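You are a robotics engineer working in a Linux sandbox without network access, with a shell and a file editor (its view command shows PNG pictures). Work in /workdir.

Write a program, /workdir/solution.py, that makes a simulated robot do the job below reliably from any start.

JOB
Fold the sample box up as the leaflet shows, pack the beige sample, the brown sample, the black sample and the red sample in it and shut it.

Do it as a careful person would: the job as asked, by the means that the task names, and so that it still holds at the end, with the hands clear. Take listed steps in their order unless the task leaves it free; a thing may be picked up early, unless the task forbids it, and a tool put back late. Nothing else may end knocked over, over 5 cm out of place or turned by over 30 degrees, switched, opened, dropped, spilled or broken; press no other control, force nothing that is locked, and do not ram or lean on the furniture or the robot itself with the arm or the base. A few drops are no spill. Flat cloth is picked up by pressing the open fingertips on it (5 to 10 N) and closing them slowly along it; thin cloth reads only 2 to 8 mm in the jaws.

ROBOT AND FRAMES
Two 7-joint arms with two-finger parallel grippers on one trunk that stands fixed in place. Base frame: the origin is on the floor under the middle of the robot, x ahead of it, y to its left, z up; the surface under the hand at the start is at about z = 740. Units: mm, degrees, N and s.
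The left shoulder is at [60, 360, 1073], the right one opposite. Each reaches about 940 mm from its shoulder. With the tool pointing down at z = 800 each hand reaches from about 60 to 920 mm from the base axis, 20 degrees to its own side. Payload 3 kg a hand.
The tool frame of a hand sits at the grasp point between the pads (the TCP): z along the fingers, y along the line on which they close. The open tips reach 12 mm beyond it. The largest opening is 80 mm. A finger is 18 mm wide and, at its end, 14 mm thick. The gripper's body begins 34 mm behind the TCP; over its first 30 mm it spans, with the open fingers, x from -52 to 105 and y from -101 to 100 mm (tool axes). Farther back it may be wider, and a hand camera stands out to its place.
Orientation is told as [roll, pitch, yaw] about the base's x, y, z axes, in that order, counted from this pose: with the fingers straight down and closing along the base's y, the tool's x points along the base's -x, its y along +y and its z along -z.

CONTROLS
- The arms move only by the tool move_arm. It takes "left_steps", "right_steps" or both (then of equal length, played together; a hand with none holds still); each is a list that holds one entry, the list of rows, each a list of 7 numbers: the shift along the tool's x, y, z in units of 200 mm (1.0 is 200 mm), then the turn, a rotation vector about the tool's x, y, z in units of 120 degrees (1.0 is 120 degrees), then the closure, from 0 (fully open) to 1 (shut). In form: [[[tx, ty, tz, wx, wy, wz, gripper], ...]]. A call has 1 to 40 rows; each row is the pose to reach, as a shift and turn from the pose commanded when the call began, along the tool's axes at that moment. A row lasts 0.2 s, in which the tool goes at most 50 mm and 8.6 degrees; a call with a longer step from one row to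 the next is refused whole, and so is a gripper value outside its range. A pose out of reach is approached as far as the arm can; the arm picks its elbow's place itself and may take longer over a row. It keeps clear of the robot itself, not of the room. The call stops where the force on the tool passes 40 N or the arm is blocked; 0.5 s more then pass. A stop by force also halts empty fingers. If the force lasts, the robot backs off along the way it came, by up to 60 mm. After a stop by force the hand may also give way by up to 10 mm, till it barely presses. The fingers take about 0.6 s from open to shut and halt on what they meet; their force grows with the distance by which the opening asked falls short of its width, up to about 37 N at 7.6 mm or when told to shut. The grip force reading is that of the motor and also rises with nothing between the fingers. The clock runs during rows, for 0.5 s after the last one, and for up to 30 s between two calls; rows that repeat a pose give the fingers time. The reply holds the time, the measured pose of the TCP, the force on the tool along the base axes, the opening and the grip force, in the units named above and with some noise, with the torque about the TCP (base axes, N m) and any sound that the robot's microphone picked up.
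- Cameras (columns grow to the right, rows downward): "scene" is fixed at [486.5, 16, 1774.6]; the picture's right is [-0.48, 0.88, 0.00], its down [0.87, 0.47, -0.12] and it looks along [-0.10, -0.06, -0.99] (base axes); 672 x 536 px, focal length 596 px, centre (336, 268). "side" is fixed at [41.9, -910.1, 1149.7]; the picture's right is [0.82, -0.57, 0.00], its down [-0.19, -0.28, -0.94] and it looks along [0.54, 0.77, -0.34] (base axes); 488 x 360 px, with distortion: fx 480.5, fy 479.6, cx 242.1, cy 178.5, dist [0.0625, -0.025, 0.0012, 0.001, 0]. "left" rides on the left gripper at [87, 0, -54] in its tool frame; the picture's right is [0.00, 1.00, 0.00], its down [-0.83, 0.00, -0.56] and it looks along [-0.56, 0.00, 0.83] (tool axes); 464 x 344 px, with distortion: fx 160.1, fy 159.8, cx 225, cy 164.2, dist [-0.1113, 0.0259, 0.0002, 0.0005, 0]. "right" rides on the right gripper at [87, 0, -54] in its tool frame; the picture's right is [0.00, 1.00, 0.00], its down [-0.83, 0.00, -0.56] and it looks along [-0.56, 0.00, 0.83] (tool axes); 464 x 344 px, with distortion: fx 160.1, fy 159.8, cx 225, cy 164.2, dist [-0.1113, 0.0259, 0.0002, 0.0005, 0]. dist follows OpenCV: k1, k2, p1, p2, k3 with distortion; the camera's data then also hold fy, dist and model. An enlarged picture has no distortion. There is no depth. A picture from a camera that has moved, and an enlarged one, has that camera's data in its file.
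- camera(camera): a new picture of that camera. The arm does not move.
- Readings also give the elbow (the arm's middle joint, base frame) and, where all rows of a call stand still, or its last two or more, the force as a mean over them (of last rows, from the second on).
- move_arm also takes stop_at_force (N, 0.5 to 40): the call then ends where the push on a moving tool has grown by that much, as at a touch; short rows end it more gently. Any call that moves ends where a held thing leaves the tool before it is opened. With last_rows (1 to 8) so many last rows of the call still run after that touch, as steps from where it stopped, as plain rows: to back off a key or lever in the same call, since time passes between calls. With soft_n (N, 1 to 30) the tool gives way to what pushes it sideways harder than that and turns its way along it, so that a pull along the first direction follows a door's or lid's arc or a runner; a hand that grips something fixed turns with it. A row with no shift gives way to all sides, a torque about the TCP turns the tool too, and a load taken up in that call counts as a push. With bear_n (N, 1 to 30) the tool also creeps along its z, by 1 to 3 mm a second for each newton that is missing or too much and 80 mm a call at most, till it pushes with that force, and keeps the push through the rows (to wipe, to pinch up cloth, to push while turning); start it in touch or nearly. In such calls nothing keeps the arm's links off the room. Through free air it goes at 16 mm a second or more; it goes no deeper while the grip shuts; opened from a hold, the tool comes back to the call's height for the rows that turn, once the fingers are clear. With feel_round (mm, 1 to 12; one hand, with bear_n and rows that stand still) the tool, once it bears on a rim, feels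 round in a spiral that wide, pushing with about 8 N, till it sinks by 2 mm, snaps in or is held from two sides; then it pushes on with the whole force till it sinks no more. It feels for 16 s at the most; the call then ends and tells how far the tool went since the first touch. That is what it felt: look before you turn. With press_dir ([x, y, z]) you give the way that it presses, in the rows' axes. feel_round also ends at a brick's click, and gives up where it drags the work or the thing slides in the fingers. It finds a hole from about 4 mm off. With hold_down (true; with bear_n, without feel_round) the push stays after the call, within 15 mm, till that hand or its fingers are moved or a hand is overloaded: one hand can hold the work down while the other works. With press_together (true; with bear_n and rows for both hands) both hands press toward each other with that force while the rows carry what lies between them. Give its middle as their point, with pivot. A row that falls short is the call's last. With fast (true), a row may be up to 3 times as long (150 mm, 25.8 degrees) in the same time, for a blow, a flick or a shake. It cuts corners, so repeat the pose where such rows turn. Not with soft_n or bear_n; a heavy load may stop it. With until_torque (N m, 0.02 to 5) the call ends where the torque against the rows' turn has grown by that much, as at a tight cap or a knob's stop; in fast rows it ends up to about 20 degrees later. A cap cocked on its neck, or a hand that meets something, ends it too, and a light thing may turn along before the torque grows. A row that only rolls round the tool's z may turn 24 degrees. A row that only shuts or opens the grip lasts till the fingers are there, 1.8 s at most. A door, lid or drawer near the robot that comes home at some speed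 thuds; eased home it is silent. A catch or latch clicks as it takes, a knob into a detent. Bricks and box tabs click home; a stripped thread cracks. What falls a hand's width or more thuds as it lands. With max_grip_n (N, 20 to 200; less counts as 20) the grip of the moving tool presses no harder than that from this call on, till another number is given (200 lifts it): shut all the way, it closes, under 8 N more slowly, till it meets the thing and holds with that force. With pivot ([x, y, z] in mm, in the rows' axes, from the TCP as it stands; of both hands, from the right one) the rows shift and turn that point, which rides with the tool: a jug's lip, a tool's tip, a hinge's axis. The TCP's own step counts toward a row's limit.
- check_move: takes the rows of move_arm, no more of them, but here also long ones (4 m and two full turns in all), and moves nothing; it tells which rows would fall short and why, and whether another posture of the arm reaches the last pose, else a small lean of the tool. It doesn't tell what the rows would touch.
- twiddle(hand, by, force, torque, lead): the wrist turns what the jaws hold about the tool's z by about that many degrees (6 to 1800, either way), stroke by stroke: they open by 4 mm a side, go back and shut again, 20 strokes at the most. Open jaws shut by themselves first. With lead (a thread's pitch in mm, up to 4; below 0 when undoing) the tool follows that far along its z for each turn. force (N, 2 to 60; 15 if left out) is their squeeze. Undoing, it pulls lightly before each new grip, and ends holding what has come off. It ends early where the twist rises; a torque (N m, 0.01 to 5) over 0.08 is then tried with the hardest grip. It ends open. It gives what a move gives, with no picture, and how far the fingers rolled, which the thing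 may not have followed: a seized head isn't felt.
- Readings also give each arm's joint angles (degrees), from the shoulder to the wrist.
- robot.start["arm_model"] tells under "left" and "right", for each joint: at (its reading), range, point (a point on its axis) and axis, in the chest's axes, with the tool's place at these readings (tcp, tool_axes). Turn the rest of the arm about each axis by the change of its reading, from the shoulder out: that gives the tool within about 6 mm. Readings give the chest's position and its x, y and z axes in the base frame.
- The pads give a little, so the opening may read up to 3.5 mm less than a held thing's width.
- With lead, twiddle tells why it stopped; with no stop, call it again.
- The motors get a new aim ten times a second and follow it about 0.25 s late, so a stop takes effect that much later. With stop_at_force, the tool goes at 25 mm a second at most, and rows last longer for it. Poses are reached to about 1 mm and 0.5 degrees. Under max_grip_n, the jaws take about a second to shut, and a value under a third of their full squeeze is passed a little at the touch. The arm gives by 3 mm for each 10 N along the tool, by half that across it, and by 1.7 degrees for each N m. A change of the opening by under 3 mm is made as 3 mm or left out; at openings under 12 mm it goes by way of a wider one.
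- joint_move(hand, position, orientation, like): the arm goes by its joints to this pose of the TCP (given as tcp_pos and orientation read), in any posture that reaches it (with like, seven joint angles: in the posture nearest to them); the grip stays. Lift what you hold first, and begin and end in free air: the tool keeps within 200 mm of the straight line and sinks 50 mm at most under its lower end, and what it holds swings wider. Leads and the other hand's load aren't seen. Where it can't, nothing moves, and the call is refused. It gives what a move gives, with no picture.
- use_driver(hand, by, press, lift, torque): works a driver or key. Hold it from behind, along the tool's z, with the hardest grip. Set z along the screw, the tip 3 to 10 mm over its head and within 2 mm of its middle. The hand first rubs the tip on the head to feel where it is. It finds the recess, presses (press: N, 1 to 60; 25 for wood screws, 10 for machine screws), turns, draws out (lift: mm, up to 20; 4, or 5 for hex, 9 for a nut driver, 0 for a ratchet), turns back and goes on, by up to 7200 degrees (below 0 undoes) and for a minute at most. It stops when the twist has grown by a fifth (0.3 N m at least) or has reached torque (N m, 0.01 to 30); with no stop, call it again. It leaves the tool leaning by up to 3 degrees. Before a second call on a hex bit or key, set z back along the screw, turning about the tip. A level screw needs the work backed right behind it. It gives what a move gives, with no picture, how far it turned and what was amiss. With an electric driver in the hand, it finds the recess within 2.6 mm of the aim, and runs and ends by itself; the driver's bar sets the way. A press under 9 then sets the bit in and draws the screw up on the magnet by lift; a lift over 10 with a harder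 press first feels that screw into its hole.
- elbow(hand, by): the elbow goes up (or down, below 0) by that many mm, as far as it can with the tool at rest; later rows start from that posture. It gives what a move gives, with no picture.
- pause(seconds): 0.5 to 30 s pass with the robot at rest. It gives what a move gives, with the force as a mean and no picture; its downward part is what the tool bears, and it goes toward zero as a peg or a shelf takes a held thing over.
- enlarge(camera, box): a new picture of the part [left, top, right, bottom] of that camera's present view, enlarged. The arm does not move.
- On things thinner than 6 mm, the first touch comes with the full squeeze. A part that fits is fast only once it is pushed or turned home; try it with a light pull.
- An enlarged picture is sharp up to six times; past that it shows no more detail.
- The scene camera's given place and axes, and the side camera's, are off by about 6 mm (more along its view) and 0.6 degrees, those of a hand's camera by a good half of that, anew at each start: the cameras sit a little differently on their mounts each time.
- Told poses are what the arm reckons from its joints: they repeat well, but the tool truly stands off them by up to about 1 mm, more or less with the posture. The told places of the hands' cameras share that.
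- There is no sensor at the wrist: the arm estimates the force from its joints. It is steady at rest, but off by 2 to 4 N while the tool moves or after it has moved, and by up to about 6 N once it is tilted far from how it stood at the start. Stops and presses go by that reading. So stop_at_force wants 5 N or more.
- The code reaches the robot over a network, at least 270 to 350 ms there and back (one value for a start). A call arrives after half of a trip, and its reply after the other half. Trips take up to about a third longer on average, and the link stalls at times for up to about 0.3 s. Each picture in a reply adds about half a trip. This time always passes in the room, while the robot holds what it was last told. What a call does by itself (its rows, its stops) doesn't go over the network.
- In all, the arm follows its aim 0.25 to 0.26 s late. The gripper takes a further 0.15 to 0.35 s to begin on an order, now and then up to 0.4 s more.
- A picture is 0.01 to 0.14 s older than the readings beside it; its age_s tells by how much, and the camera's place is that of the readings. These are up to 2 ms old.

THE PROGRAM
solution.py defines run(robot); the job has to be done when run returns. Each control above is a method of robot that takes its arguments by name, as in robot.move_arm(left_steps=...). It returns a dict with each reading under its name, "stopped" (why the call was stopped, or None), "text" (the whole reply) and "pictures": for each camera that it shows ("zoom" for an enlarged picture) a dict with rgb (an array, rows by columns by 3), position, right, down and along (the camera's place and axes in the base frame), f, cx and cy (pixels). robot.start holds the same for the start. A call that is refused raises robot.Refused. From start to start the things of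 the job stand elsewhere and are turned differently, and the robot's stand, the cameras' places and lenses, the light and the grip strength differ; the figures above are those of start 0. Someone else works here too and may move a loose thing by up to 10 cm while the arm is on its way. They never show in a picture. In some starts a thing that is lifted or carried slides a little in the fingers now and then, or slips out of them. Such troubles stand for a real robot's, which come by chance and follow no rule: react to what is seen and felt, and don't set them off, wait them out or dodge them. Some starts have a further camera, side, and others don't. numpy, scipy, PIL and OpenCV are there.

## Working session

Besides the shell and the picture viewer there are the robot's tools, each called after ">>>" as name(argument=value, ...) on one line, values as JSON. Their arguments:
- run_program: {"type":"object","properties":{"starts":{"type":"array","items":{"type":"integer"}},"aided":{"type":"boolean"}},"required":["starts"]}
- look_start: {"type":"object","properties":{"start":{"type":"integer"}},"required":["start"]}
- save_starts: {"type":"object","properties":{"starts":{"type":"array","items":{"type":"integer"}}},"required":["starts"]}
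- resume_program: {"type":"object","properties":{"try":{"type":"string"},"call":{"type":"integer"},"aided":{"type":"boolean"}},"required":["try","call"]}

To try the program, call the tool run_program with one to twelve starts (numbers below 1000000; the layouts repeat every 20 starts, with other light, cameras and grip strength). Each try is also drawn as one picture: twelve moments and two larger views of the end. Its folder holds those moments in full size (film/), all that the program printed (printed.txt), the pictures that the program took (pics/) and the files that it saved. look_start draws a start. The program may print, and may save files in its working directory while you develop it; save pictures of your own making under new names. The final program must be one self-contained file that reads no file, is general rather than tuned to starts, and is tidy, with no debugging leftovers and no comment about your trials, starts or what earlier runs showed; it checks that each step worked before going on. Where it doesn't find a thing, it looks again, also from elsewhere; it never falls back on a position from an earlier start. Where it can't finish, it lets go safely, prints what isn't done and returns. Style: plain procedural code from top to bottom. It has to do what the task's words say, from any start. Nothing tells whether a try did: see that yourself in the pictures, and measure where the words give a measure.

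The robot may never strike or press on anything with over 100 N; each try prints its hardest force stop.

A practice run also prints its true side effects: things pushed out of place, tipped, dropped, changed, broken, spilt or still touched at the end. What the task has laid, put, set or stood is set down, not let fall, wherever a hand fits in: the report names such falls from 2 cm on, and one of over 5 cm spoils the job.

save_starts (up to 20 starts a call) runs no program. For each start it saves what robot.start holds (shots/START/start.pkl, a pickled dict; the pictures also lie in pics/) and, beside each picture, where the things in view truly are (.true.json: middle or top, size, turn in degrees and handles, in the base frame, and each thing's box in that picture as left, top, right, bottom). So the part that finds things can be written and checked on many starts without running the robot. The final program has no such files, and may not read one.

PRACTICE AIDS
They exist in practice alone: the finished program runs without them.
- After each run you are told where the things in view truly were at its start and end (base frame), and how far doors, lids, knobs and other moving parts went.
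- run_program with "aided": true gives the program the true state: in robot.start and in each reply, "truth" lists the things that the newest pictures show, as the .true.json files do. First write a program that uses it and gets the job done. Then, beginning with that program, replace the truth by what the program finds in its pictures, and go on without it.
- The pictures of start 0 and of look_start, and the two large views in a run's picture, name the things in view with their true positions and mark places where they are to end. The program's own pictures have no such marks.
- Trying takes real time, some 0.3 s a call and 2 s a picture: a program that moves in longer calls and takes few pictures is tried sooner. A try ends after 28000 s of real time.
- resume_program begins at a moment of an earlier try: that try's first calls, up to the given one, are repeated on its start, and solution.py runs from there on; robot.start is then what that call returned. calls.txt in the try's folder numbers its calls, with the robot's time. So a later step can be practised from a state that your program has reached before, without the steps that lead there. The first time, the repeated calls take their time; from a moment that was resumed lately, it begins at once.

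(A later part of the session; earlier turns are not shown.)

View /tmp/v.png

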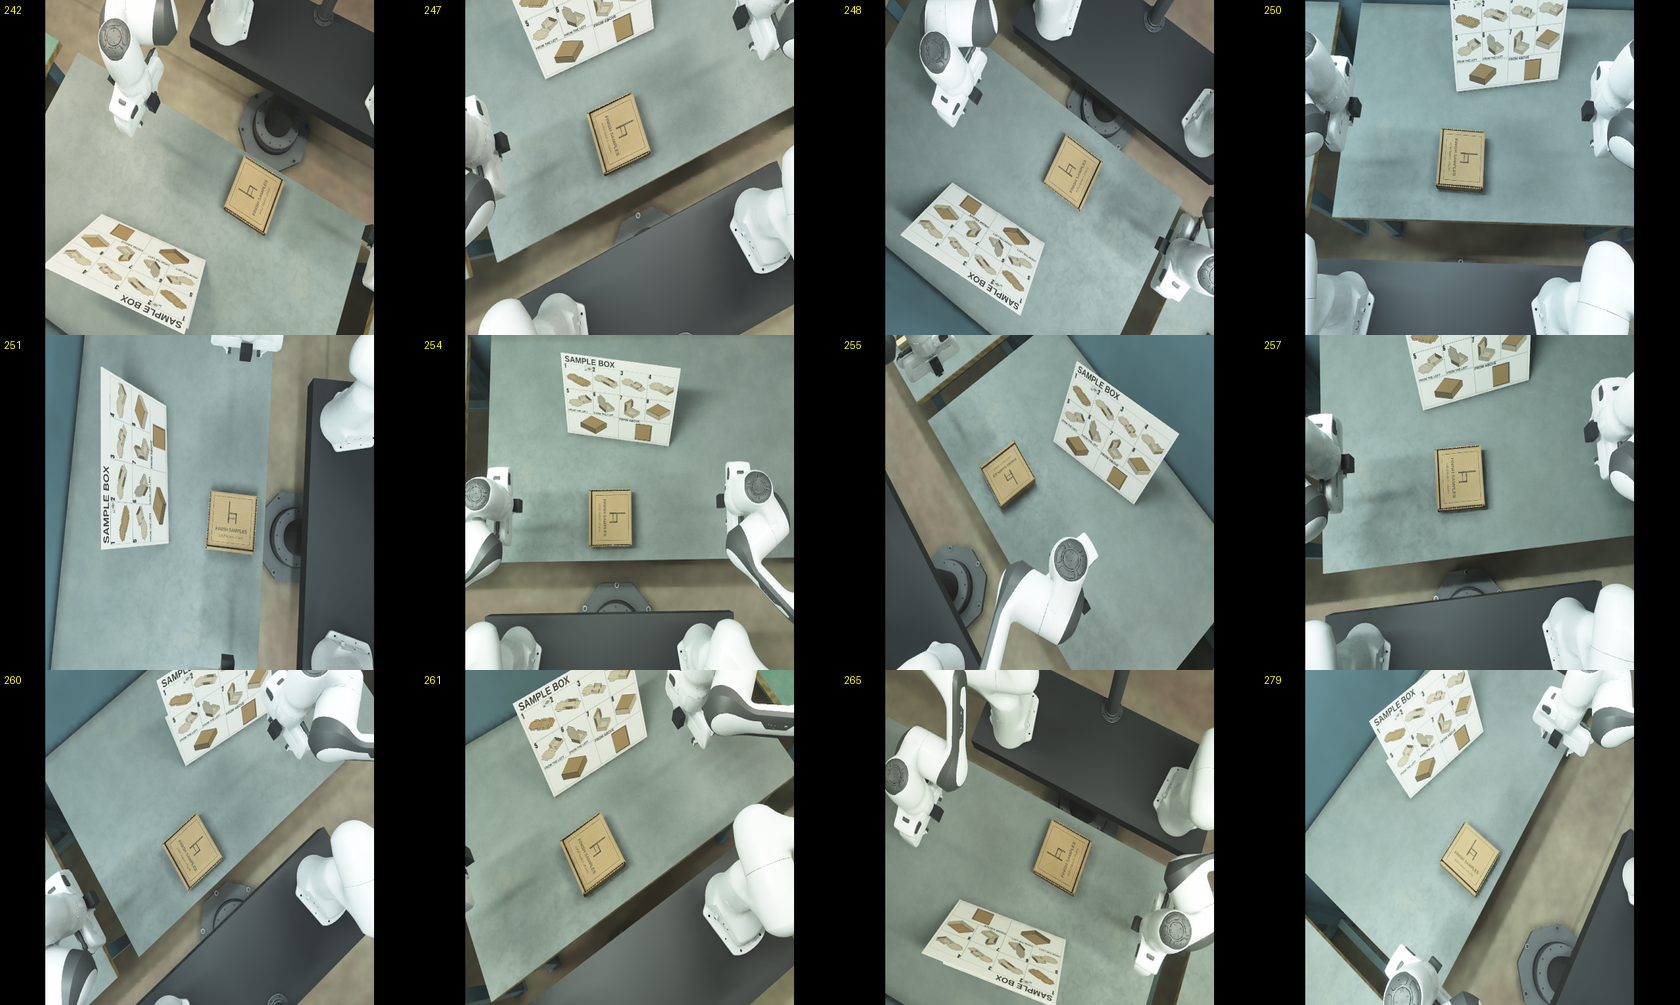

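```bash
cd /workdir && sed -n 900,1200p solution.py
```

```text
    carry(colour, [raised("left", height), at([0, 0, height], lean(0, 0, tilt), 0, spot)], span)
    lower(at([0, 0, low - 1], lean(0, 0, tilt), 0, spot))
    set_opening("left", opening)
    S.samples[colour] = np.array([*spot[:2], S.samples[colour][2]])
    move("left", raised("left", 60))


def park(colour):
    put_aside(colour, take(colour, False))


def clear_the_way():
    """Parks the samples that lie in the way, those first that the fingers have most room at."""
    for _ in range(8):
        in_the_way = [colour for colour, (x, y, _) in S.samples.items() if out_of_the_way(np.array([x, y, TABLE])) < -8]
        if not in_the_way:
            return
        colour = max(in_the_way, key=lambda colour: min(best_grip(colour, False)[4], 8) + S.samples[colour][1] / 100)
        attempt(f"move the {colour} sample aside", park, colour)


def slide_blank():
    """Slides the blank to the work place under a fingertip of each hand."""
    def pads(frame, height):
        poses = {}
        for hand, y, outward in (("left", 40, 12), ("right", -220, -12)):
            far = np.linalg.norm(place([0, y, 0], start)[:2] - SHOULDER[hand]) > 690
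            poses[hand] = at([0, y, height], turn(UP, -frame[2]) @ lean(0, outward, -15 if far else 15), 0, frame)
        return poses

    start = S.box
    withdraw_both()
    for hand in ("right", "left"):
        swing(hand, pads(start, 110)[hand])
    for _ in range(14):
        locate("right")
        off = S.work - S.box
        if abs(off[0]) < 6 and abs(off[1]) < 10 and abs(off[2]) < 2:
            return
        start = S.box
        play(pads(start, 14), rest=1)
        play(pads(start, 3.5), 4)
        count = int((np.linalg.norm(off[:2]) + 3.5 * abs(off[2])) / 12) + 2
        frames = [start + off * share for share in np.arange(1, count + 1) / count]
        play({hand: [pads(frame, 3.5)[hand] for frame in frames] for hand in HANDS}, rest=1, may_stop=True, bear_n=12)
        S.box = min(frames, key=lambda frame: sum(np.linalg.norm(pose[0] - S.aim[hand][0])
                                                  for hand, pose in pads(frame, 3.5).items()))
        move_both(raised("left", 110), raised("right", 110), rest=1)
        for hand in HANDS:
            aim_where_it_is(hand)
    raise Hitch("the blank does not follow the fingers")


# ---------------------------------------------------------------- folding

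# Where a hand holds the card down, the Y and height from which it looks beforehand, and from where the
# other hand, which works, looks at the card.
ON_FRONT = SimpleNamespace(hand="left", point=(0, 95), attitude=lean(0, 0, 10), opening=80, lookout=(95, 130),
                           worker="right", viewpoint=((0, -200, 150), lean(90)))
ON_BACK = SimpleNamespace(hand="right", point=(0, -100), attitude=lean(180, 0, -10), opening=80, lookout=(-100, 130),
                          worker="left", viewpoint=((0, 115, 130), lean(-90)))
ON_LID_END = SimpleNamespace(hand="right", point=(14, -270), attitude=lean(90, -19, 7), opening=0, lookout=(-268, 80),
                             worker="left", viewpoint=((0, -130, 200), lean(-90, 8)))
ON_LID = SimpleNamespace(hand="left", point=(0, -171), attitude=lean(-90, 13), opening=0, lookout=(-110, 200),
                         worker="right", viewpoint=((40, -280, 140), lean(90, -8)))


def hold_down(spot):
    """Has one hand press on the flat card, unless it does so already."""
    def fingers(height):
        corner = np.abs(spot.attitude[2, :2]) @ [9, 14]
        return at([*spot.point, height + corner], spot.attitude, spot.opening)

    hand = spot.hand
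    if S.holds.get(hand) is spot:
        return
    withdraw_both()
    swing(hand, at([spot.point[0], *spot.lookout], spot.attitude, spot.opening), droop=60 if spot is ON_LID_END else 35)
    locate(hand)
    settle(hand, [fingers(spot.lookout[1] - 30), fingers(7.5)])
    before = force(hand)
    move(hand, fingers(2.2 - 0.3 * HOLD_FORCE), 3, may_stop=True)
    press_down(hand, spot)
    sideways = (force(hand) - before) * [1, 1, 0]
    if np.linalg.norm(sideways) > 3:
        press_down(hand, spot, 0.3 * sideways)


def inspect(spot, opening=0):
    """With the card held down at a spot, the other hand looks where the box is; returns the view."""
    hold_down(spot)
    pose = at(*spot.viewpoint, opening)
    if np.linalg.norm(pose[0] - S.aim[spot.worker][0]) > 15:
        swing(spot.worker, pose)
    view = locate(spot.worker)
    if np.linalg.norm(tip_of(spot.hand)[:2] - spot.point) > 12:
        raise Hitch("the card has moved under the holding hand")
    return view


def touch_table(hand, pose_at):
    """The height at which the fingertips meet the table, felt for along pose_at(height); beyond the
    table's edge, the height at which they would."""
    expected = 0.4 + 10 * np.linalg.norm(pose_at(0)[1][:2, 2])
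    settle(hand, [pose_at(height) for height in (70, 10, 4)])
    for _ in range(3):
        if not feel(hand, pose_at(-2.5), 0.7, 5):
            break
        touch = (measured(hand)[0] - pose_at(0)[0])[2]
        if touch < expected + 0.6:
            return touch
    return expected


def crease(spot, name, along, attitude, top, seconds, rest, attitude_over=None):
    """Folds a panel with the back of the closed fingers: lifts it by its edge, gets under it, bends it
    over to top and waits there, so that it springs back to about rest.  Where the arm gives way to the card
    by more than usual, it aims that much lower."""
    _, hinge, way, outline = PANELS[name]
    way = np.array([*way, 0.0])
    root = np.array([*hinge, 0.0]) + along * (1 - np.abs(way) - UP)
    depth = max((np.array([*corner, 0.0]) - root) @ way for corner in outline)
    attitude_over = attitude if attitude_over is None else attitude_over

    def finger(out, height, attitude=attitude):
        back = attitude[:, 1] * np.sign(attitude[:, 1] @ way)
        return at(root + out * way + height * UP + 14 * back, attitude)

    def arc(radius, angles, attitude=attitude):
        return [finger(radius * cos(angle), radius * sin(angle) + table, attitude) for angle in angles]

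    hand = spot.worker
    inspect(spot)
    swing(hand, finger(depth + 7, 100))
    unloaded = force(hand)
    table = touch_table(hand, lambda height: finger(depth + 7, height))
    ears = [child for child, panel in PANELS.items() if panel[0] == name]
    S.springy |= {name, *ears}
    move(hand, [finger(depth + out, table + 0.3) for out in (7, 0, -3, -6)]
         + arc(depth - 7, (10, 20, 30, 40, 48)), 6, rest=1)
    move(hand, [finger(depth + 4, table + 0.65 * depth), finger(depth + 4, table + 2.3)], 10, rest=1)
    under = [finger(depth * cos(angle) - 4.2, table + max(1.7, depth * (sin(angle) - 0.25)))
             for angle in (15, 22, 31, 40, 50, 62, 75)]
    if feel(hand, under[:4], 6, 14):
        raise Hitch("the finger did not get under the panel")
    move(hand, under[4:], 6)
    S.bends.update({name: rest, **dict.fromkeys(ears, -25.0)})
    move(hand, arc(0.765 * depth, np.linspace(90, top, 6), attitude_over), 8, rest=1)
    wait(seconds)
    short = measured(hand)[0][2] - S.aim[hand][0][2] - USUAL_GIVE
    if short > 0.5:
        move(hand, shifted(hand, -min(1.2 * short, 6) * UP), 2)
        wait(seconds)
    push = np.linalg.norm(force(hand) - unloaded)
    move(hand, arc(0.765 * depth, [110], attitude_over) + [finger(22, 0.8 * depth), finger(22, 100)], 15)
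    if name.startswith("side") and push < 4 or still_out(inspect(spot), name):
        S.bends.update(dict.fromkeys((name, *ears), 0.0))
        raise Hitch("the finger missed the panel")


def fold_side(end):
    crease(ON_FRONT, "side" + end, -55, lean(90, -5), 161, 8, 88)


def fold_ear(hand, name):
    """Swings an ear in between the sides with the pad of the outer finger.  Close to the shoulder, the hand
    comes down with its wrist leaning away from there."""
    spot = ON_FRONT if hand == "right" else ON_BACK
    across, along = (1 if name.endswith("+") else -1), (1 if hand == "left" else -1)

    def pad(inward, out, height, tilt=0, opening=46):
        attitude = lean(-90 * along, 5 * along, across * tilt)
        return at([across * (63.6 - inward), along * (78.2 + out), height], attitude, opening)

    inspect(spot, 80)
    if across < 0 and S.box[0] < 450:
        settle(hand, [pad(-37, 44, height, tilt, 80) for height, tilt in ((80, -14), (55, -14), (13, 0))], 25)
    else:
        swing(hand, pad(-28, 44, 100, 6, 80))
        settle(hand, [pad(-37, 44, 55, 3, 80), pad(-37, 44, 13, 3, 80)], 25)
    move(hand, pad(-28, 44, 13, 6), rest=2)
    S.bends[name] = 84.0
    move(hand, [pad(36 * sin(angle) - 5, 36 * cos(angle) + 10, 13, 6) for angle in (-10, 5, 20, 35, 50)]
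               + [pad(32, 24, 17, 3), pad(43, 10, 22)], 8)
    move(hand, [pad(10 + 36 * sin(angle), 10 + 36 * cos(angle), 22) for angle in np.linspace(105, 155, 4)], 10, rest=6)
    move(hand, [pad(44, 0, 22), pad(44, 8, 100)], 15)
    if still_out(inspect(spot, 46), name):
        raise Hitch("the ear still stands out")


def straighten_sides():
    """Nudges both sides upright, so that the ears lie low enough for the front wall to roll over them."""
    inspect(ON_BACK, 36)
    for across in (-1, 1):
        move("left", [at([across * 94, 52, height], lean(-90, 8), 36) for height in (90, 33)])
        move("left", at([across * 70, 52, 33], lean(-90, 8), 36), 6, rest=2)
        move("left", [at([across * 84, 52, height], lean(-90, 8), 36) for height in (33, 90)], 15)


def finger_edge(y, height, tilt, opening, x, to_far, back=0):
    """The left hand across the front wall, with the tip of its rear finger at y and height: the pad's
    corner, or with back=14 the back's."""
    reach = back + opening / 2
    return at([x, y + reach * cos(tilt), height - reach * sin(tilt)], lean(0, tilt, to_far), opening)


def front_lies_flat():
    return still_out(look("left"), "inner wall", "wall top", "front wall")


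def raise_front_wall():
    """Lifts the front strip by its edge, hooks the front finger behind it and stands the wall up."""
    hinge, depth = 81.6, 102.2

    def finger(out, height):
        return finger_edge(hinge + out, height, 0, 0, 45, 6, back=14)

    def hook(out, height, x=45, to_far=0):
        return at([x, hinge + out - 40 * cos(20), height + table + 40 * sin(20)], lean(0, 20, to_far), 80)

    table = touch_table("left", lambda height: finger(depth + 7, height))
    move("left", [finger(depth + out, table + 0.3) for out in (7, 0, -3, -6)]
         + [finger((depth - 7 - angle / 4) * cos(angle), (depth - 7 - angle / 4) * sin(angle) + table)
            for angle in (6, 12, 20, 28, 36)], 8, rest=5)
    move("left", [finger(depth + 10, 60), hook(depth + 8, 60), hook(depth + 8, 6)], 20, rest=1)
    move("left", [hook(96, 7), hook(82, 18), hook(66, 42), hook(42, 62, 52, 5), hook(14, 68, 58, 10),
                  hook(0, 70, 58, 10)], 8, rest=15)
    move("left", [hook(45, 66, 58, 10), hook(75, 66, 58, 10), hook(75, 130, 58, 10)], 15)
    settle("left", at([45, 170, 130], lean(0, 0, 6), 80))
    if front_lies_flat():
        raise Hitch("the front wall still lies flat")


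def roll_front_wall():
    """Stands the front wall up and curls the strip over it, till the inner wall hangs between the fingers.  The
    finger pushes close to the wall's top at first, so that the narrow strip there folds and forces the ears down.
    A strip that is curled already is straddled instead."""
    if S.bends["inner wall"]:
        move("left", [finger_edge(y, z, 38, 80, 58, 10) for y, z in ((66, 130), (66, 64))], 20, rest=1)
        move("left", [finger_edge(23, 79, 38, 80, 58, 10), finger_edge(51, 57, 38, 44, 58, 10)], 6, rest=1)
    else:
        move("left", [finger_edge(y, z, 25, 70, 58, 10, 14) for y, z in ((150, 125), (150, 62), (118, 66))], 20, rest=1)
        move("left", [finger_edge(y, z, 25, 70, 58, 10, 14) for y, z in ((90, 71), (76, 69), (66, 63), (60, 57))], 6)
        push_through("left", [finger_edge(y, z, 25, 70, 58, 10) for y, z in ((72, 45), (60, 46), (48, 47))], 3, 3)
    push_through("left", [finger_edge(48, 47, 25, 44, 58, 10), finger_edge(43, 40, 12, 44, 58, 10),
                          finger_edge(42, 25, 0, 44, 58, 10)], 5, 1)
    S.bends["inner wall"] = 65.0
    push_through("left", [finger_edge(50, 16, 0, 34, 52, 5), finger_edge(54, 10, 0, 30, 52, 5)], 3, 1)


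def press_tabs_home():
    """Pinches the inner wall against the front wall, which brings the tabs over their slots, and rocks the hand
    if they stick on the floor; then the fingers only guide the walls, while the hand's body presses on their top."""
    def astride(y, height, opening, tilt=0):
        return at([52, y, height], lean(0, tilt, 5), opening)

    for y in (78.3, 79.5, 77, 78.3):
        move("left", astride(76, 10, 0), 3, rest=8, may_stop=True)
        aim_where_it_is("left")
        move("left", shifted("left", opening=0), rest=3, may_stop=True)
        if width("left") > 12.5:
            move("left", astride(76, 12, 0, 10), 1, rest=8, may_stop=True)
            move("left", astride(76, 10, 0), 1, rest=3, may_stop=True)
        if not 6 < width("left") < 12.5:
            raise Hitch(f"the front wall is {width('left'):.0f} mm thick between the fingers")
        S.box[:2] = place([0, tip_of("left")[1] - 78.3, 0], S.box)[:2]
        move("left", astride(78.3, tip_of("left")[2] - 4, 0), 2, may_stop=True)
        move("left", shifted("left", opening=9), rest=4, may_stop=True)
        move("left", astride(y, tip_of("left")[2] - 11.5, 9), 1.5, rest=3, may_stop=True)
        if S.clicks < 2:
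            move("left", astride(78.3, 5, 16), 4, rest=3, may_stop=True)
        if S.clicks >= 2:
            return
    raise Hitch("the tabs were not heard to click")


def lock_front_wall():
    """Rolls the inner wall over the ears and pushes its tabs home."""
    hold_down(ON_BACK)
    swing("left", at([45, 170, 130], lean(0, 0, 6)))
    S.springy |= {"front wall", "wall top", "inner wall", "tab+", "tab-"}
    S.bends.update({"front wall": 50.0, "wall top": 30.0})
    if not S.bends["inner wall"] and front_lies_flat():
        raise_front_wall()
    roll_front_wall()
    try:
        press_tabs_home()
    finally:
        move("left", shifted("left", UP * 5, width("left") + 24), 2, rest=3, may_stop=True)
    move("left", raised("left", 75))
    S.springy = {"back ear+", "back ear-"}
    S.bends.update({"front wall": 89.5, "wall top": 84.0, "inner wall": 95.0, "side+": 89.5, "side-": 89.5,
                    "front ear+": 90.0, "front ear-": 90.0})


def astride_front(tilt, opening=0, above=0):
    """The right hand across the front wall, with the tray tipped back by tilt."""
    to_far = np.interp(S.box[0], (400, 600), (18, 0))
    hinge = np.array([0, -81.6, CARD / 2])
    tip = [10, 78.3, 9 + 0.35 * to_far + above]
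    return at(hinge + turn([1, 0, 0], tilt) @ (tip - hinge), lean(0, -tilt, to_far), opening)
```

```bash
cd /workdir && sed -n 1200,1495p solution.py
```

```text
    return at(hinge + turn([1, 0, 0], tilt) @ (tip - hinge), lean(0, -tilt, to_far), opening)


def see_how_it_rests():
    """Looks whether the box rests on its floor or on its lid, and how steeply the other part stands up."""
    withdraw_both()
    swing("left", at([0, -30, 230], lean(-90), 80))
    view, S.springy = look("left"), {"back ear+", "back ear-"}
    fit = fit_slant(view, ("floor", "back wall"))
    if fit.share < 0.6:
        raise Lost("the box was not seen clearly")
    S.box, S.bends = fit.frame, fit.bends
    S.springy |= set(PANELS) - LID_PANELS if S.bends["floor"] else LID_PANELS


def grip_front_wall():
    tilt = S.bends["floor"]
    withdraw_both()
    swing("right", astride_front(tilt, 40, 160), flare=0)
    if not tilt:
        locate("right")
    settle("right", [astride_front(tilt, 40, 60), astride_front(tilt, 40)], 25)
    set_opening("right", 0)
    if not 6 < width("right") < 12.5:
        raise Hitch("the front wall is not between the fingers")


def tip_tray(to):
    """Turns the tray, held by its front wall, about the back wall's hinge."""
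    tilts = np.linspace(S.bends["floor"], to, int(abs(to - S.bends["floor"]) / 6) + 2)
    arc = [astride_front(tilt) for tilt in tilts]
    move("right", arc[1:], 20, rest=1, may_stop=True)
    S.bends["floor"] = tilts[np.argmin([np.linalg.norm(pose[0] - S.aim["right"][0]) for pose in arc])]


def let_tray_go():
    set_opening("right", 40)
    move("right", astride_front(S.bends["floor"], 40, 60))
    move("right", raised("right", 280))
    swing("right", at([40, -380, 280], lean(90), 0))
    see_how_it_rests()


def raise_back_wall():
    """Tips the tray on its back, so that the table bends the back wall up square to the floor.  The crease then
    keeps the tray up at a slant, while the lid lies flat."""
    grip_front_wall()
    tip_tray(90)
    wait(6)
    tip_tray(SLANT + 3)
    let_tray_go()
    if S.bends["floor"] < 24:
        raise Hitch("the tray has sunk back")


def hold_lid(spot):
    """Holds the lid down at a spot; if the tray has come down on its floor, it is first tipped back again."""
    if S.holds.get(spot.hand) is not spot:
        see_how_it_rests()
        if S.bends["floor"] < 24:
            raise_back_wall()
    hold_down(spot)


def fold_near_wing():
    hold_lid(ON_LID_END)
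    crease(ON_LID_END, "wing-", -220, lean(-90, 7), 156, 6, 92)


def fold_far_wing():
    hold_lid(ON_LID)
    crease(ON_LID, "wing+", -243, lean(90, -10), 156, 6, 92)


def fold_flap():
    """The flap is folded less far, so that it will spring against the inner wall and keep the lid shut."""
    hold_lid(ON_LID)
    try:
        crease(ON_LID, "flap", 50, lean(180, 0, 5), 134, 4, 76, lean(180, -10, 5))
    except Hitch:
        S.half_folded = {"flap"}
        raise
    S.half_folded = set()


def set_tray_down():
    """Sets the tray back on its floor; the lid rises with it."""
    see_how_it_rests()
    if S.bends["floor"]:
        grip_front_wall()
        tip_tray(6)
        feel("right", astride_front(0), 4, 8)
        S.bends.update({"floor": 0.0, "back wall": SLANT})
        let_tray_go()
    if S.bends["back wall"] < 18:
        raise Hitch("the lid does not stand up")


# ---------------------------------------------------------------- packing and shutting

# Where each sample goes in the tray, with the hand's yaw: three side by side and one across behind them.
SLOTS = {"beige": (-53, 8, 0), "brown": (0, 8, 0), "black": (53, 8, 0), "red": (0, -53, -90)}


def set_in_slot(colour, grip):
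    """Carries the held sample low over the table, lifts it over the front wall and sets it down in its slot."""
    frame, _, _, span = grip
    x, y, yaw = SLOTS[colour]
    if at_the_tray(frame):
        way = [raised("left", 70)]
    else:
        start = within([*frame[:2], TABLE], S.box)
        way = [raised("left", 30), at([start[0], max(start[1], 150), 30], lean(frame[2] - S.box[2])),
               at([0, 160, 30], lean(0)), at([0, 145, 70], lean(0))]
    for _ in range(3):
        before = S.box
        carry(colour, way + [at([0, 40, 70], lean(-90))], span)
        locate("left")
        way = []
        if np.linalg.norm(S.box - before) < 4:
            break
    for nudge in ((0, 0), (0, -3), (0, 3), (3, 0), (-3, 0)):
        carry(colour, [at([x + nudge[0], y + nudge[1], 66], lean(yaw))], span)
        aim_where_it_is("left")
        lower(at([x + nudge[0], y + nudge[1], CARD + GRIP_HEIGHT - 1], lean(yaw)))
        if tip_of("left")[2] < CARD + GRIP_HEIGHT + 7:
            break
    else:
        raise Hitch("the sample finds no room in the box")
    check_hold(colour, span)
    S.samples[colour] = np.array([*place(tip_of("left"), S.box)[:2], S.box[2] + yaw + 90])
    set_opening("left", 73)
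    S.packed.append(colour)
    move("left", raised("left", 110))


def pack(colour):
    """Takes a sample by its ends and packs it; after a hitch, a sample that is still held is set down."""
    grip = take(colour, True)
    if grip is None:
        park(colour)
        grip = take(colour, True)
    if grip is None:
        raise Hitch("there is no room to take the sample by its ends")
    try:
        set_in_slot(colour, grip)
    except Hitch:
        if S.aim["left"][2] < 1:
            move("left", raised("left", 75))
            put_aside(colour, grip)
        raise


def on_lid(wall, lid, radius):
    """Y and height of a point on the outside of the lid, with the back wall and the lid bent by these angles."""
    both = wall + lid
    return (-81.6 - 47 * cos(wall) - radius * cos(both) - CARD / 2 * sin(both),
            CARD / 2 + 47 * sin(wall) + radius * sin(both) - CARD / 2 * cos(both))


def from_behind(y, height, tilt):
    """The right hand's closed fingers, leaning back, with the front corner of their tips at y and height."""
    return at([0, y - 9 * cos(tilt), height - 9 * sin(tilt)], lean(90, -tilt))


def from_front(y, height, tilt):
    """The left hand's closed fingers, leaning forward, with the rear corner of their tips at y and height."""
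    return at([0, y + 9 * cos(tilt), height - 9 * sin(tilt)], lean(-90, tilt))


def behind_lid(steps):
    return [from_behind(*on_lid(wall, lid, radius), tilt) for wall, lid, radius, tilt in steps]


def stand_back_wall():
    """The right fingertips push the lid upright by its end, then go down behind it and push by its hinge:
    there the wall has to follow."""
    move("right", raised("right", 280))
    swing("right", from_behind(-370, 280, 40))
    settle("right", [from_behind(y, z, 40) for y, z in ((-330, 140), (-300, 62), (-280, 62))], 30)
    move("right", behind_lid([(36, 4, 130, 40), (50, 15, 125, 40), (62, 18, 125, 40), (72, 22, 125, 40)])
         + [from_behind(-96, 112, 40), from_behind(-118, 54, 40)], 12)
    move("right", [from_behind(y, height, 40) for y, height in ((-105, 59), (-93, 64), (-76, 67))], 6, rest=1)


def lid_stands_up():
    """Finds the box from the front, then looks from behind whether its lid hides the table beyond the front wall."""
    S.bends.update({"back wall": 88.0, "lid": 92.0, "flap": 88.0})
    settle("right", at([0, -60, 200], lean(90), 80))
    settle("left", at([0, 170, 130], lean(-90)))
    locate("left")
    withdraw("left")
    wait(3)
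    return card_seen(look("right"), place(grid(np.linspace(-60, 60, 12), np.linspace(135, 170, 12)), S.box))


def shut_lid():
    """The right hand swings the lid over; the left steadies the tray, then tucks the flap inside."""
    swing("left", at([0, 60, 190], lean(-90)))
    locate("left")
    settle("left", [from_front(130, 140, 35), from_front(75, 62, 35)])
    move("left", from_front(75, 49, 35), 2, rest=1)
    stand_back_wall()
    move("right", behind_lid([(89, 35, 35, 35), (89, 48, 50, 30), (89, 58, 65, 25), (89, 63, 72, 25)]), 8, rest=1)
    move("left", [from_front(88, 62, 35), from_front(105, 80, 25)], 10)
    move("right", behind_lid([(89, 68, 76, 25)]), 8, rest=1)
    move("left", [from_front(y, z, 25) for y, z in ((90, 82), (75, 80), (66, 76))], 6, rest=1)
    move_both([from_front(y, z, 25) for y, z in ((67, 66), (68, 58), (71, 58))],
              behind_lid([(89, 73, 78, 25), (89, 79, 80, 25), (89, 84, 81, 25)]), 4, rest=1)
    move("left", [from_front(88, 62, 25), from_front(150, 90, 25)], 10)
    feel("right", behind_lid([(90, 87, 82, 20), (90, 97, 84, 15)]), 4, 25)
    pressed = tip_of("right")[2]
    wait(8)
    move("right", raised("right", 80), 15)
    if lid_stands_up() or pressed > 54:
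        raise Hitch("the lid is not down")


# ---------------------------------------------------------------- the job

def get_ready():
    views = attempt("find the blank", survey)
    attempt("measure the blank", calibrate_cameras)
    map_table(views)
    look_for_samples(COLOURS, views)
    S.work = work_place()
    swing("right", at([480, -400, 200], lean(0), 0, BASE))
    clear_the_way()
    attempt("slide the blank to its place", slide_blank)


def fold_sides():
    for end in "+-":
        attempt("fold a side up", fold_side, end)


def fold_ears():
    for hand, name in (("right", "back ear-"), ("right", "back ear+"), ("left", "front ear+"), ("left", "front ear-")):
        attempt(f"fold a {name[:-1]} in", fold_ear, hand, name)


def fold_front():
    attempt("straighten the sides", straighten_sides)
    attempt("lock the front wall", lock_front_wall)


def fold_back():
    attempt("raise the back wall", raise_back_wall)


def fold_lid():
    attempt("fold the near wing", fold_near_wing)
    attempt("fold the far wing", fold_far_wing)
    attempt("fold the flap", fold_flap)
    attempt("set the tray down", set_tray_down)


def pack_samples():
    for colour in COLOURS:
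        attempt(f"pack the {colour} sample", pack, colour)


def shut():
    attempt("shut the lid", shut_lid)


STEPS = [("laying the blank out", get_ready), ("folding the sides", fold_sides), ("folding the ears", fold_ears),
         ("locking the front wall", fold_front), ("raising the back wall", fold_back),
         ("folding the wings and the flap", fold_lid), ("packing the samples", pack_samples),
         ("shutting the lid", shut)]


def begin(robot):
    S.robot, S.reading = robot, robot.start
    S.aim = {hand: measured(hand) for hand in HANDS}
    S.camera_error = {hand: np.zeros(6) for hand in HANDS}
    S.box, S.to_edge = np.array([500.0, 0.0, 0.0]), np.ones(MAP.shape[:2])
    S.bends, S.springy, S.half_folded = dict.fromkeys(PANELS, 0.0), set(), set()
    S.holds, S.samples, S.packed, S.clicks = {}, {}, [], 0


def run(robot):
    begin(robot)
    for index, (_, step) in enumerate(STEPS):
        try:
            step()
        except (GiveUp, Hitch, robot.Refused) as trouble:
            print(f"Stopped: {trouble}.  Not done: {', '.join(name for name, _ in STEPS[index:])}.")
            break
    else:
        print("The box is folded, packed and shut.")
    withdraw_both()
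```

```bash
cd /workdir && ls runs/082_start249 && head -5 runs/082_start249/calls.txt && grep -c . runs/082_start249/calls.txt; for d in runs/082_* runs/083_*; do echo "== $d: $(grep -i -E 'limit|blocked|thud' $d/calls.txt | cut -c1-22 | tr '\n' '|')"; done; grep -n -i -E "start [0-9]|debug|truth|open\(|TODO" solution.py
```

```text
calls.txt
film
film.png
pics
printed.txt
solution.py
1 1.9 s move_arm
2 2.3 s camera
3 2.8 s camera
4 5.1 s move_arm
5 5.4 s camera
469
== runs/082_start240: 
== runs/082_start241: 
== runs/082_start243: 
== runs/082_start244: 
== runs/082_start245: 
== runs/082_start246: 
== runs/082_start249: 
== runs/082_start252: 
== runs/082_start253: 
== runs/082_start256: 
== runs/082_start258: 
== runs/082_start259: 
== runs/083_start242: 
== runs/083_start247: 
== runs/083_start248: 
== runs/083_start250: 
== runs/083_start251: 
== runs/083_start254: 
== runs/083_start255: 
== runs/083_start257: 
== runs/083_start260: 
== runs/083_start261: 
== runs/083_start265: 
== runs/083_start279: 
```

View /workdir/runs/082_start249/film.png

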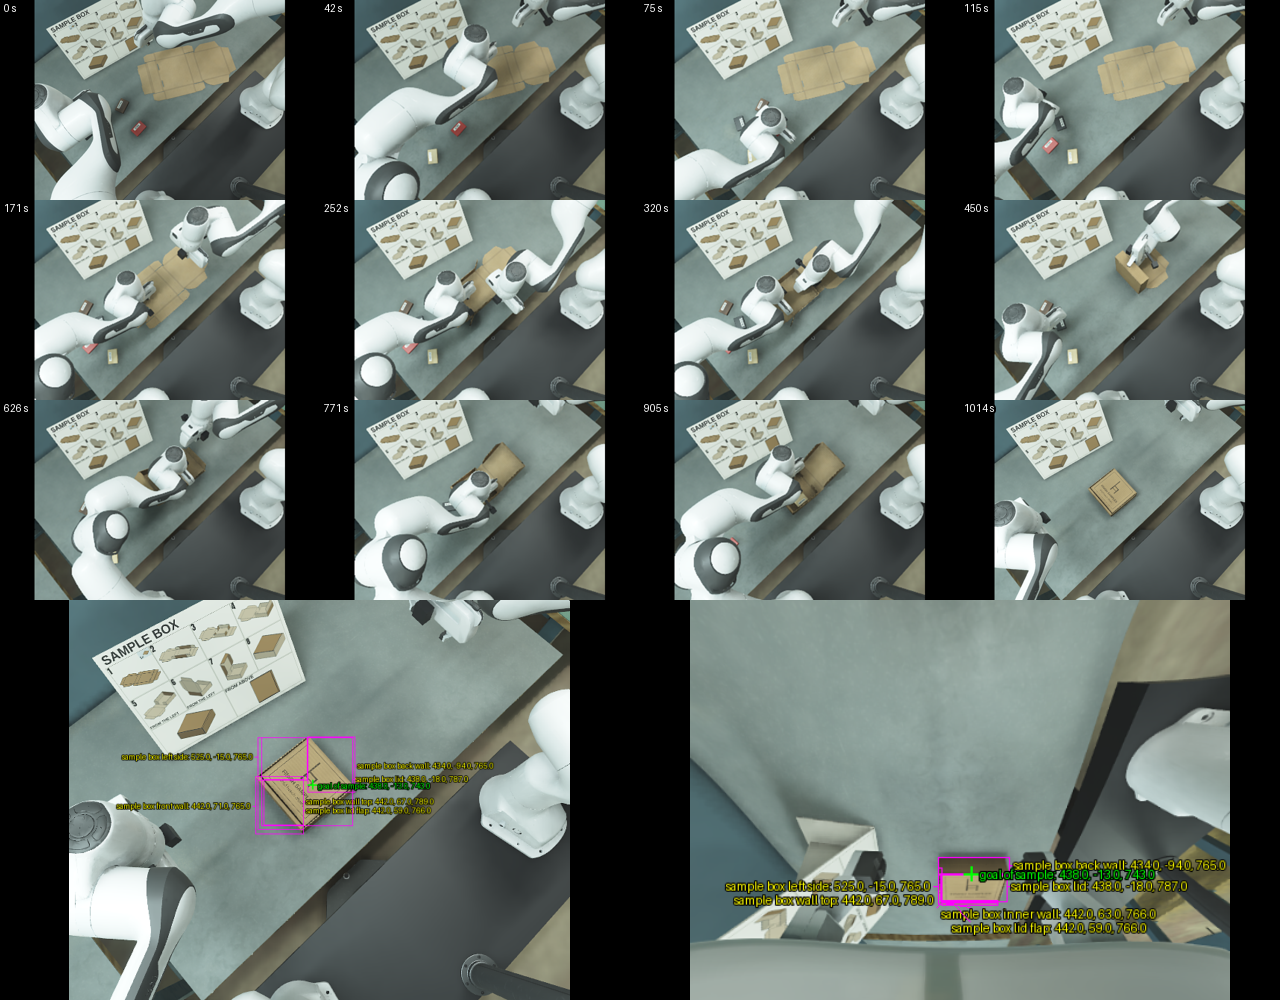

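```bash
cd /workdir/runs/082_start249 && awk '$2>715 && $2<850 && $4=="camera"' calls.txt; ls pics | grep png | wc -l; grep -c camera calls.txt; ls pics | grep png | tail -32 | tr '\n' ' '
```

```text
337 722.7 s camera
339 725.8 s camera
344 740.5 s camera
373 797.6 s camera
375 800.6 s camera
380 815.2 s camera
389 833.3 s camera
391 836.2 s camera
396 849.4 s camera
79
75
283_left.png 296_left.png 302_left.png 306_left.png 313_right.png 326_right.png 327_right.png 340_right.png 347_left.png 363_left.png 368_left.png 371_left.png 373_left.png 385_left.png 387_left.png 393_left.png 423_left.png 425_left.png 431_left.png 440_left.png 442_left.png 447_left.png 461_left.png 464_left.png 468_left.png 473_left.png 483_left.png 485_left.png 490_left.png 497_left.png 517_left.png 522_right.png 
```

```bash
cd /workdir/runs/082_start249/pics && python3 -c "
from PIL import Image, ImageDraw
n=['385','387','393','423','425','431']
m=Image.new('RGB',(464*3,344*2))
for i,k in enumerate(n):
    im=Image.open(k+'_left.png').convert('RGB'); ImageDraw.Draw(im).text((4,4),k,fill=(255,255,0)); m.paste(im,(i%3*464,i//3*344))
m.save('/tmp/v249.png')"
```

```text
(no output)
```

View /tmp/v249.png

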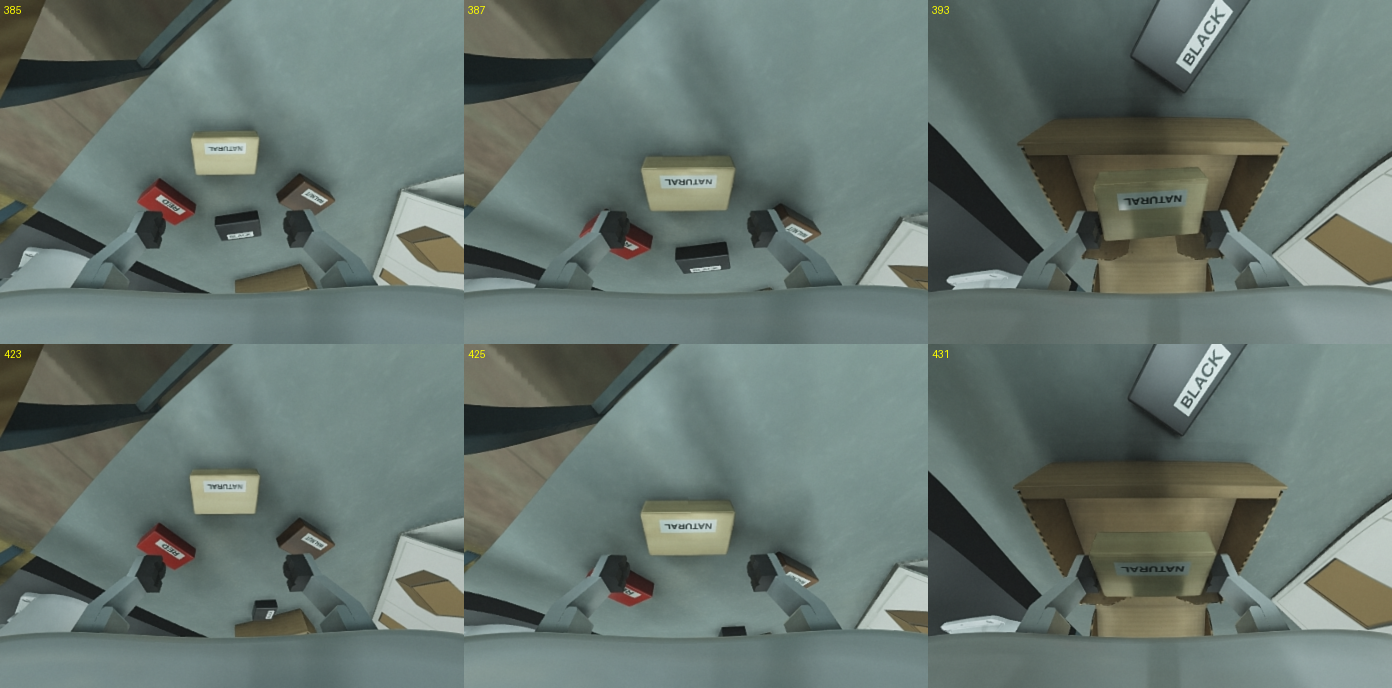

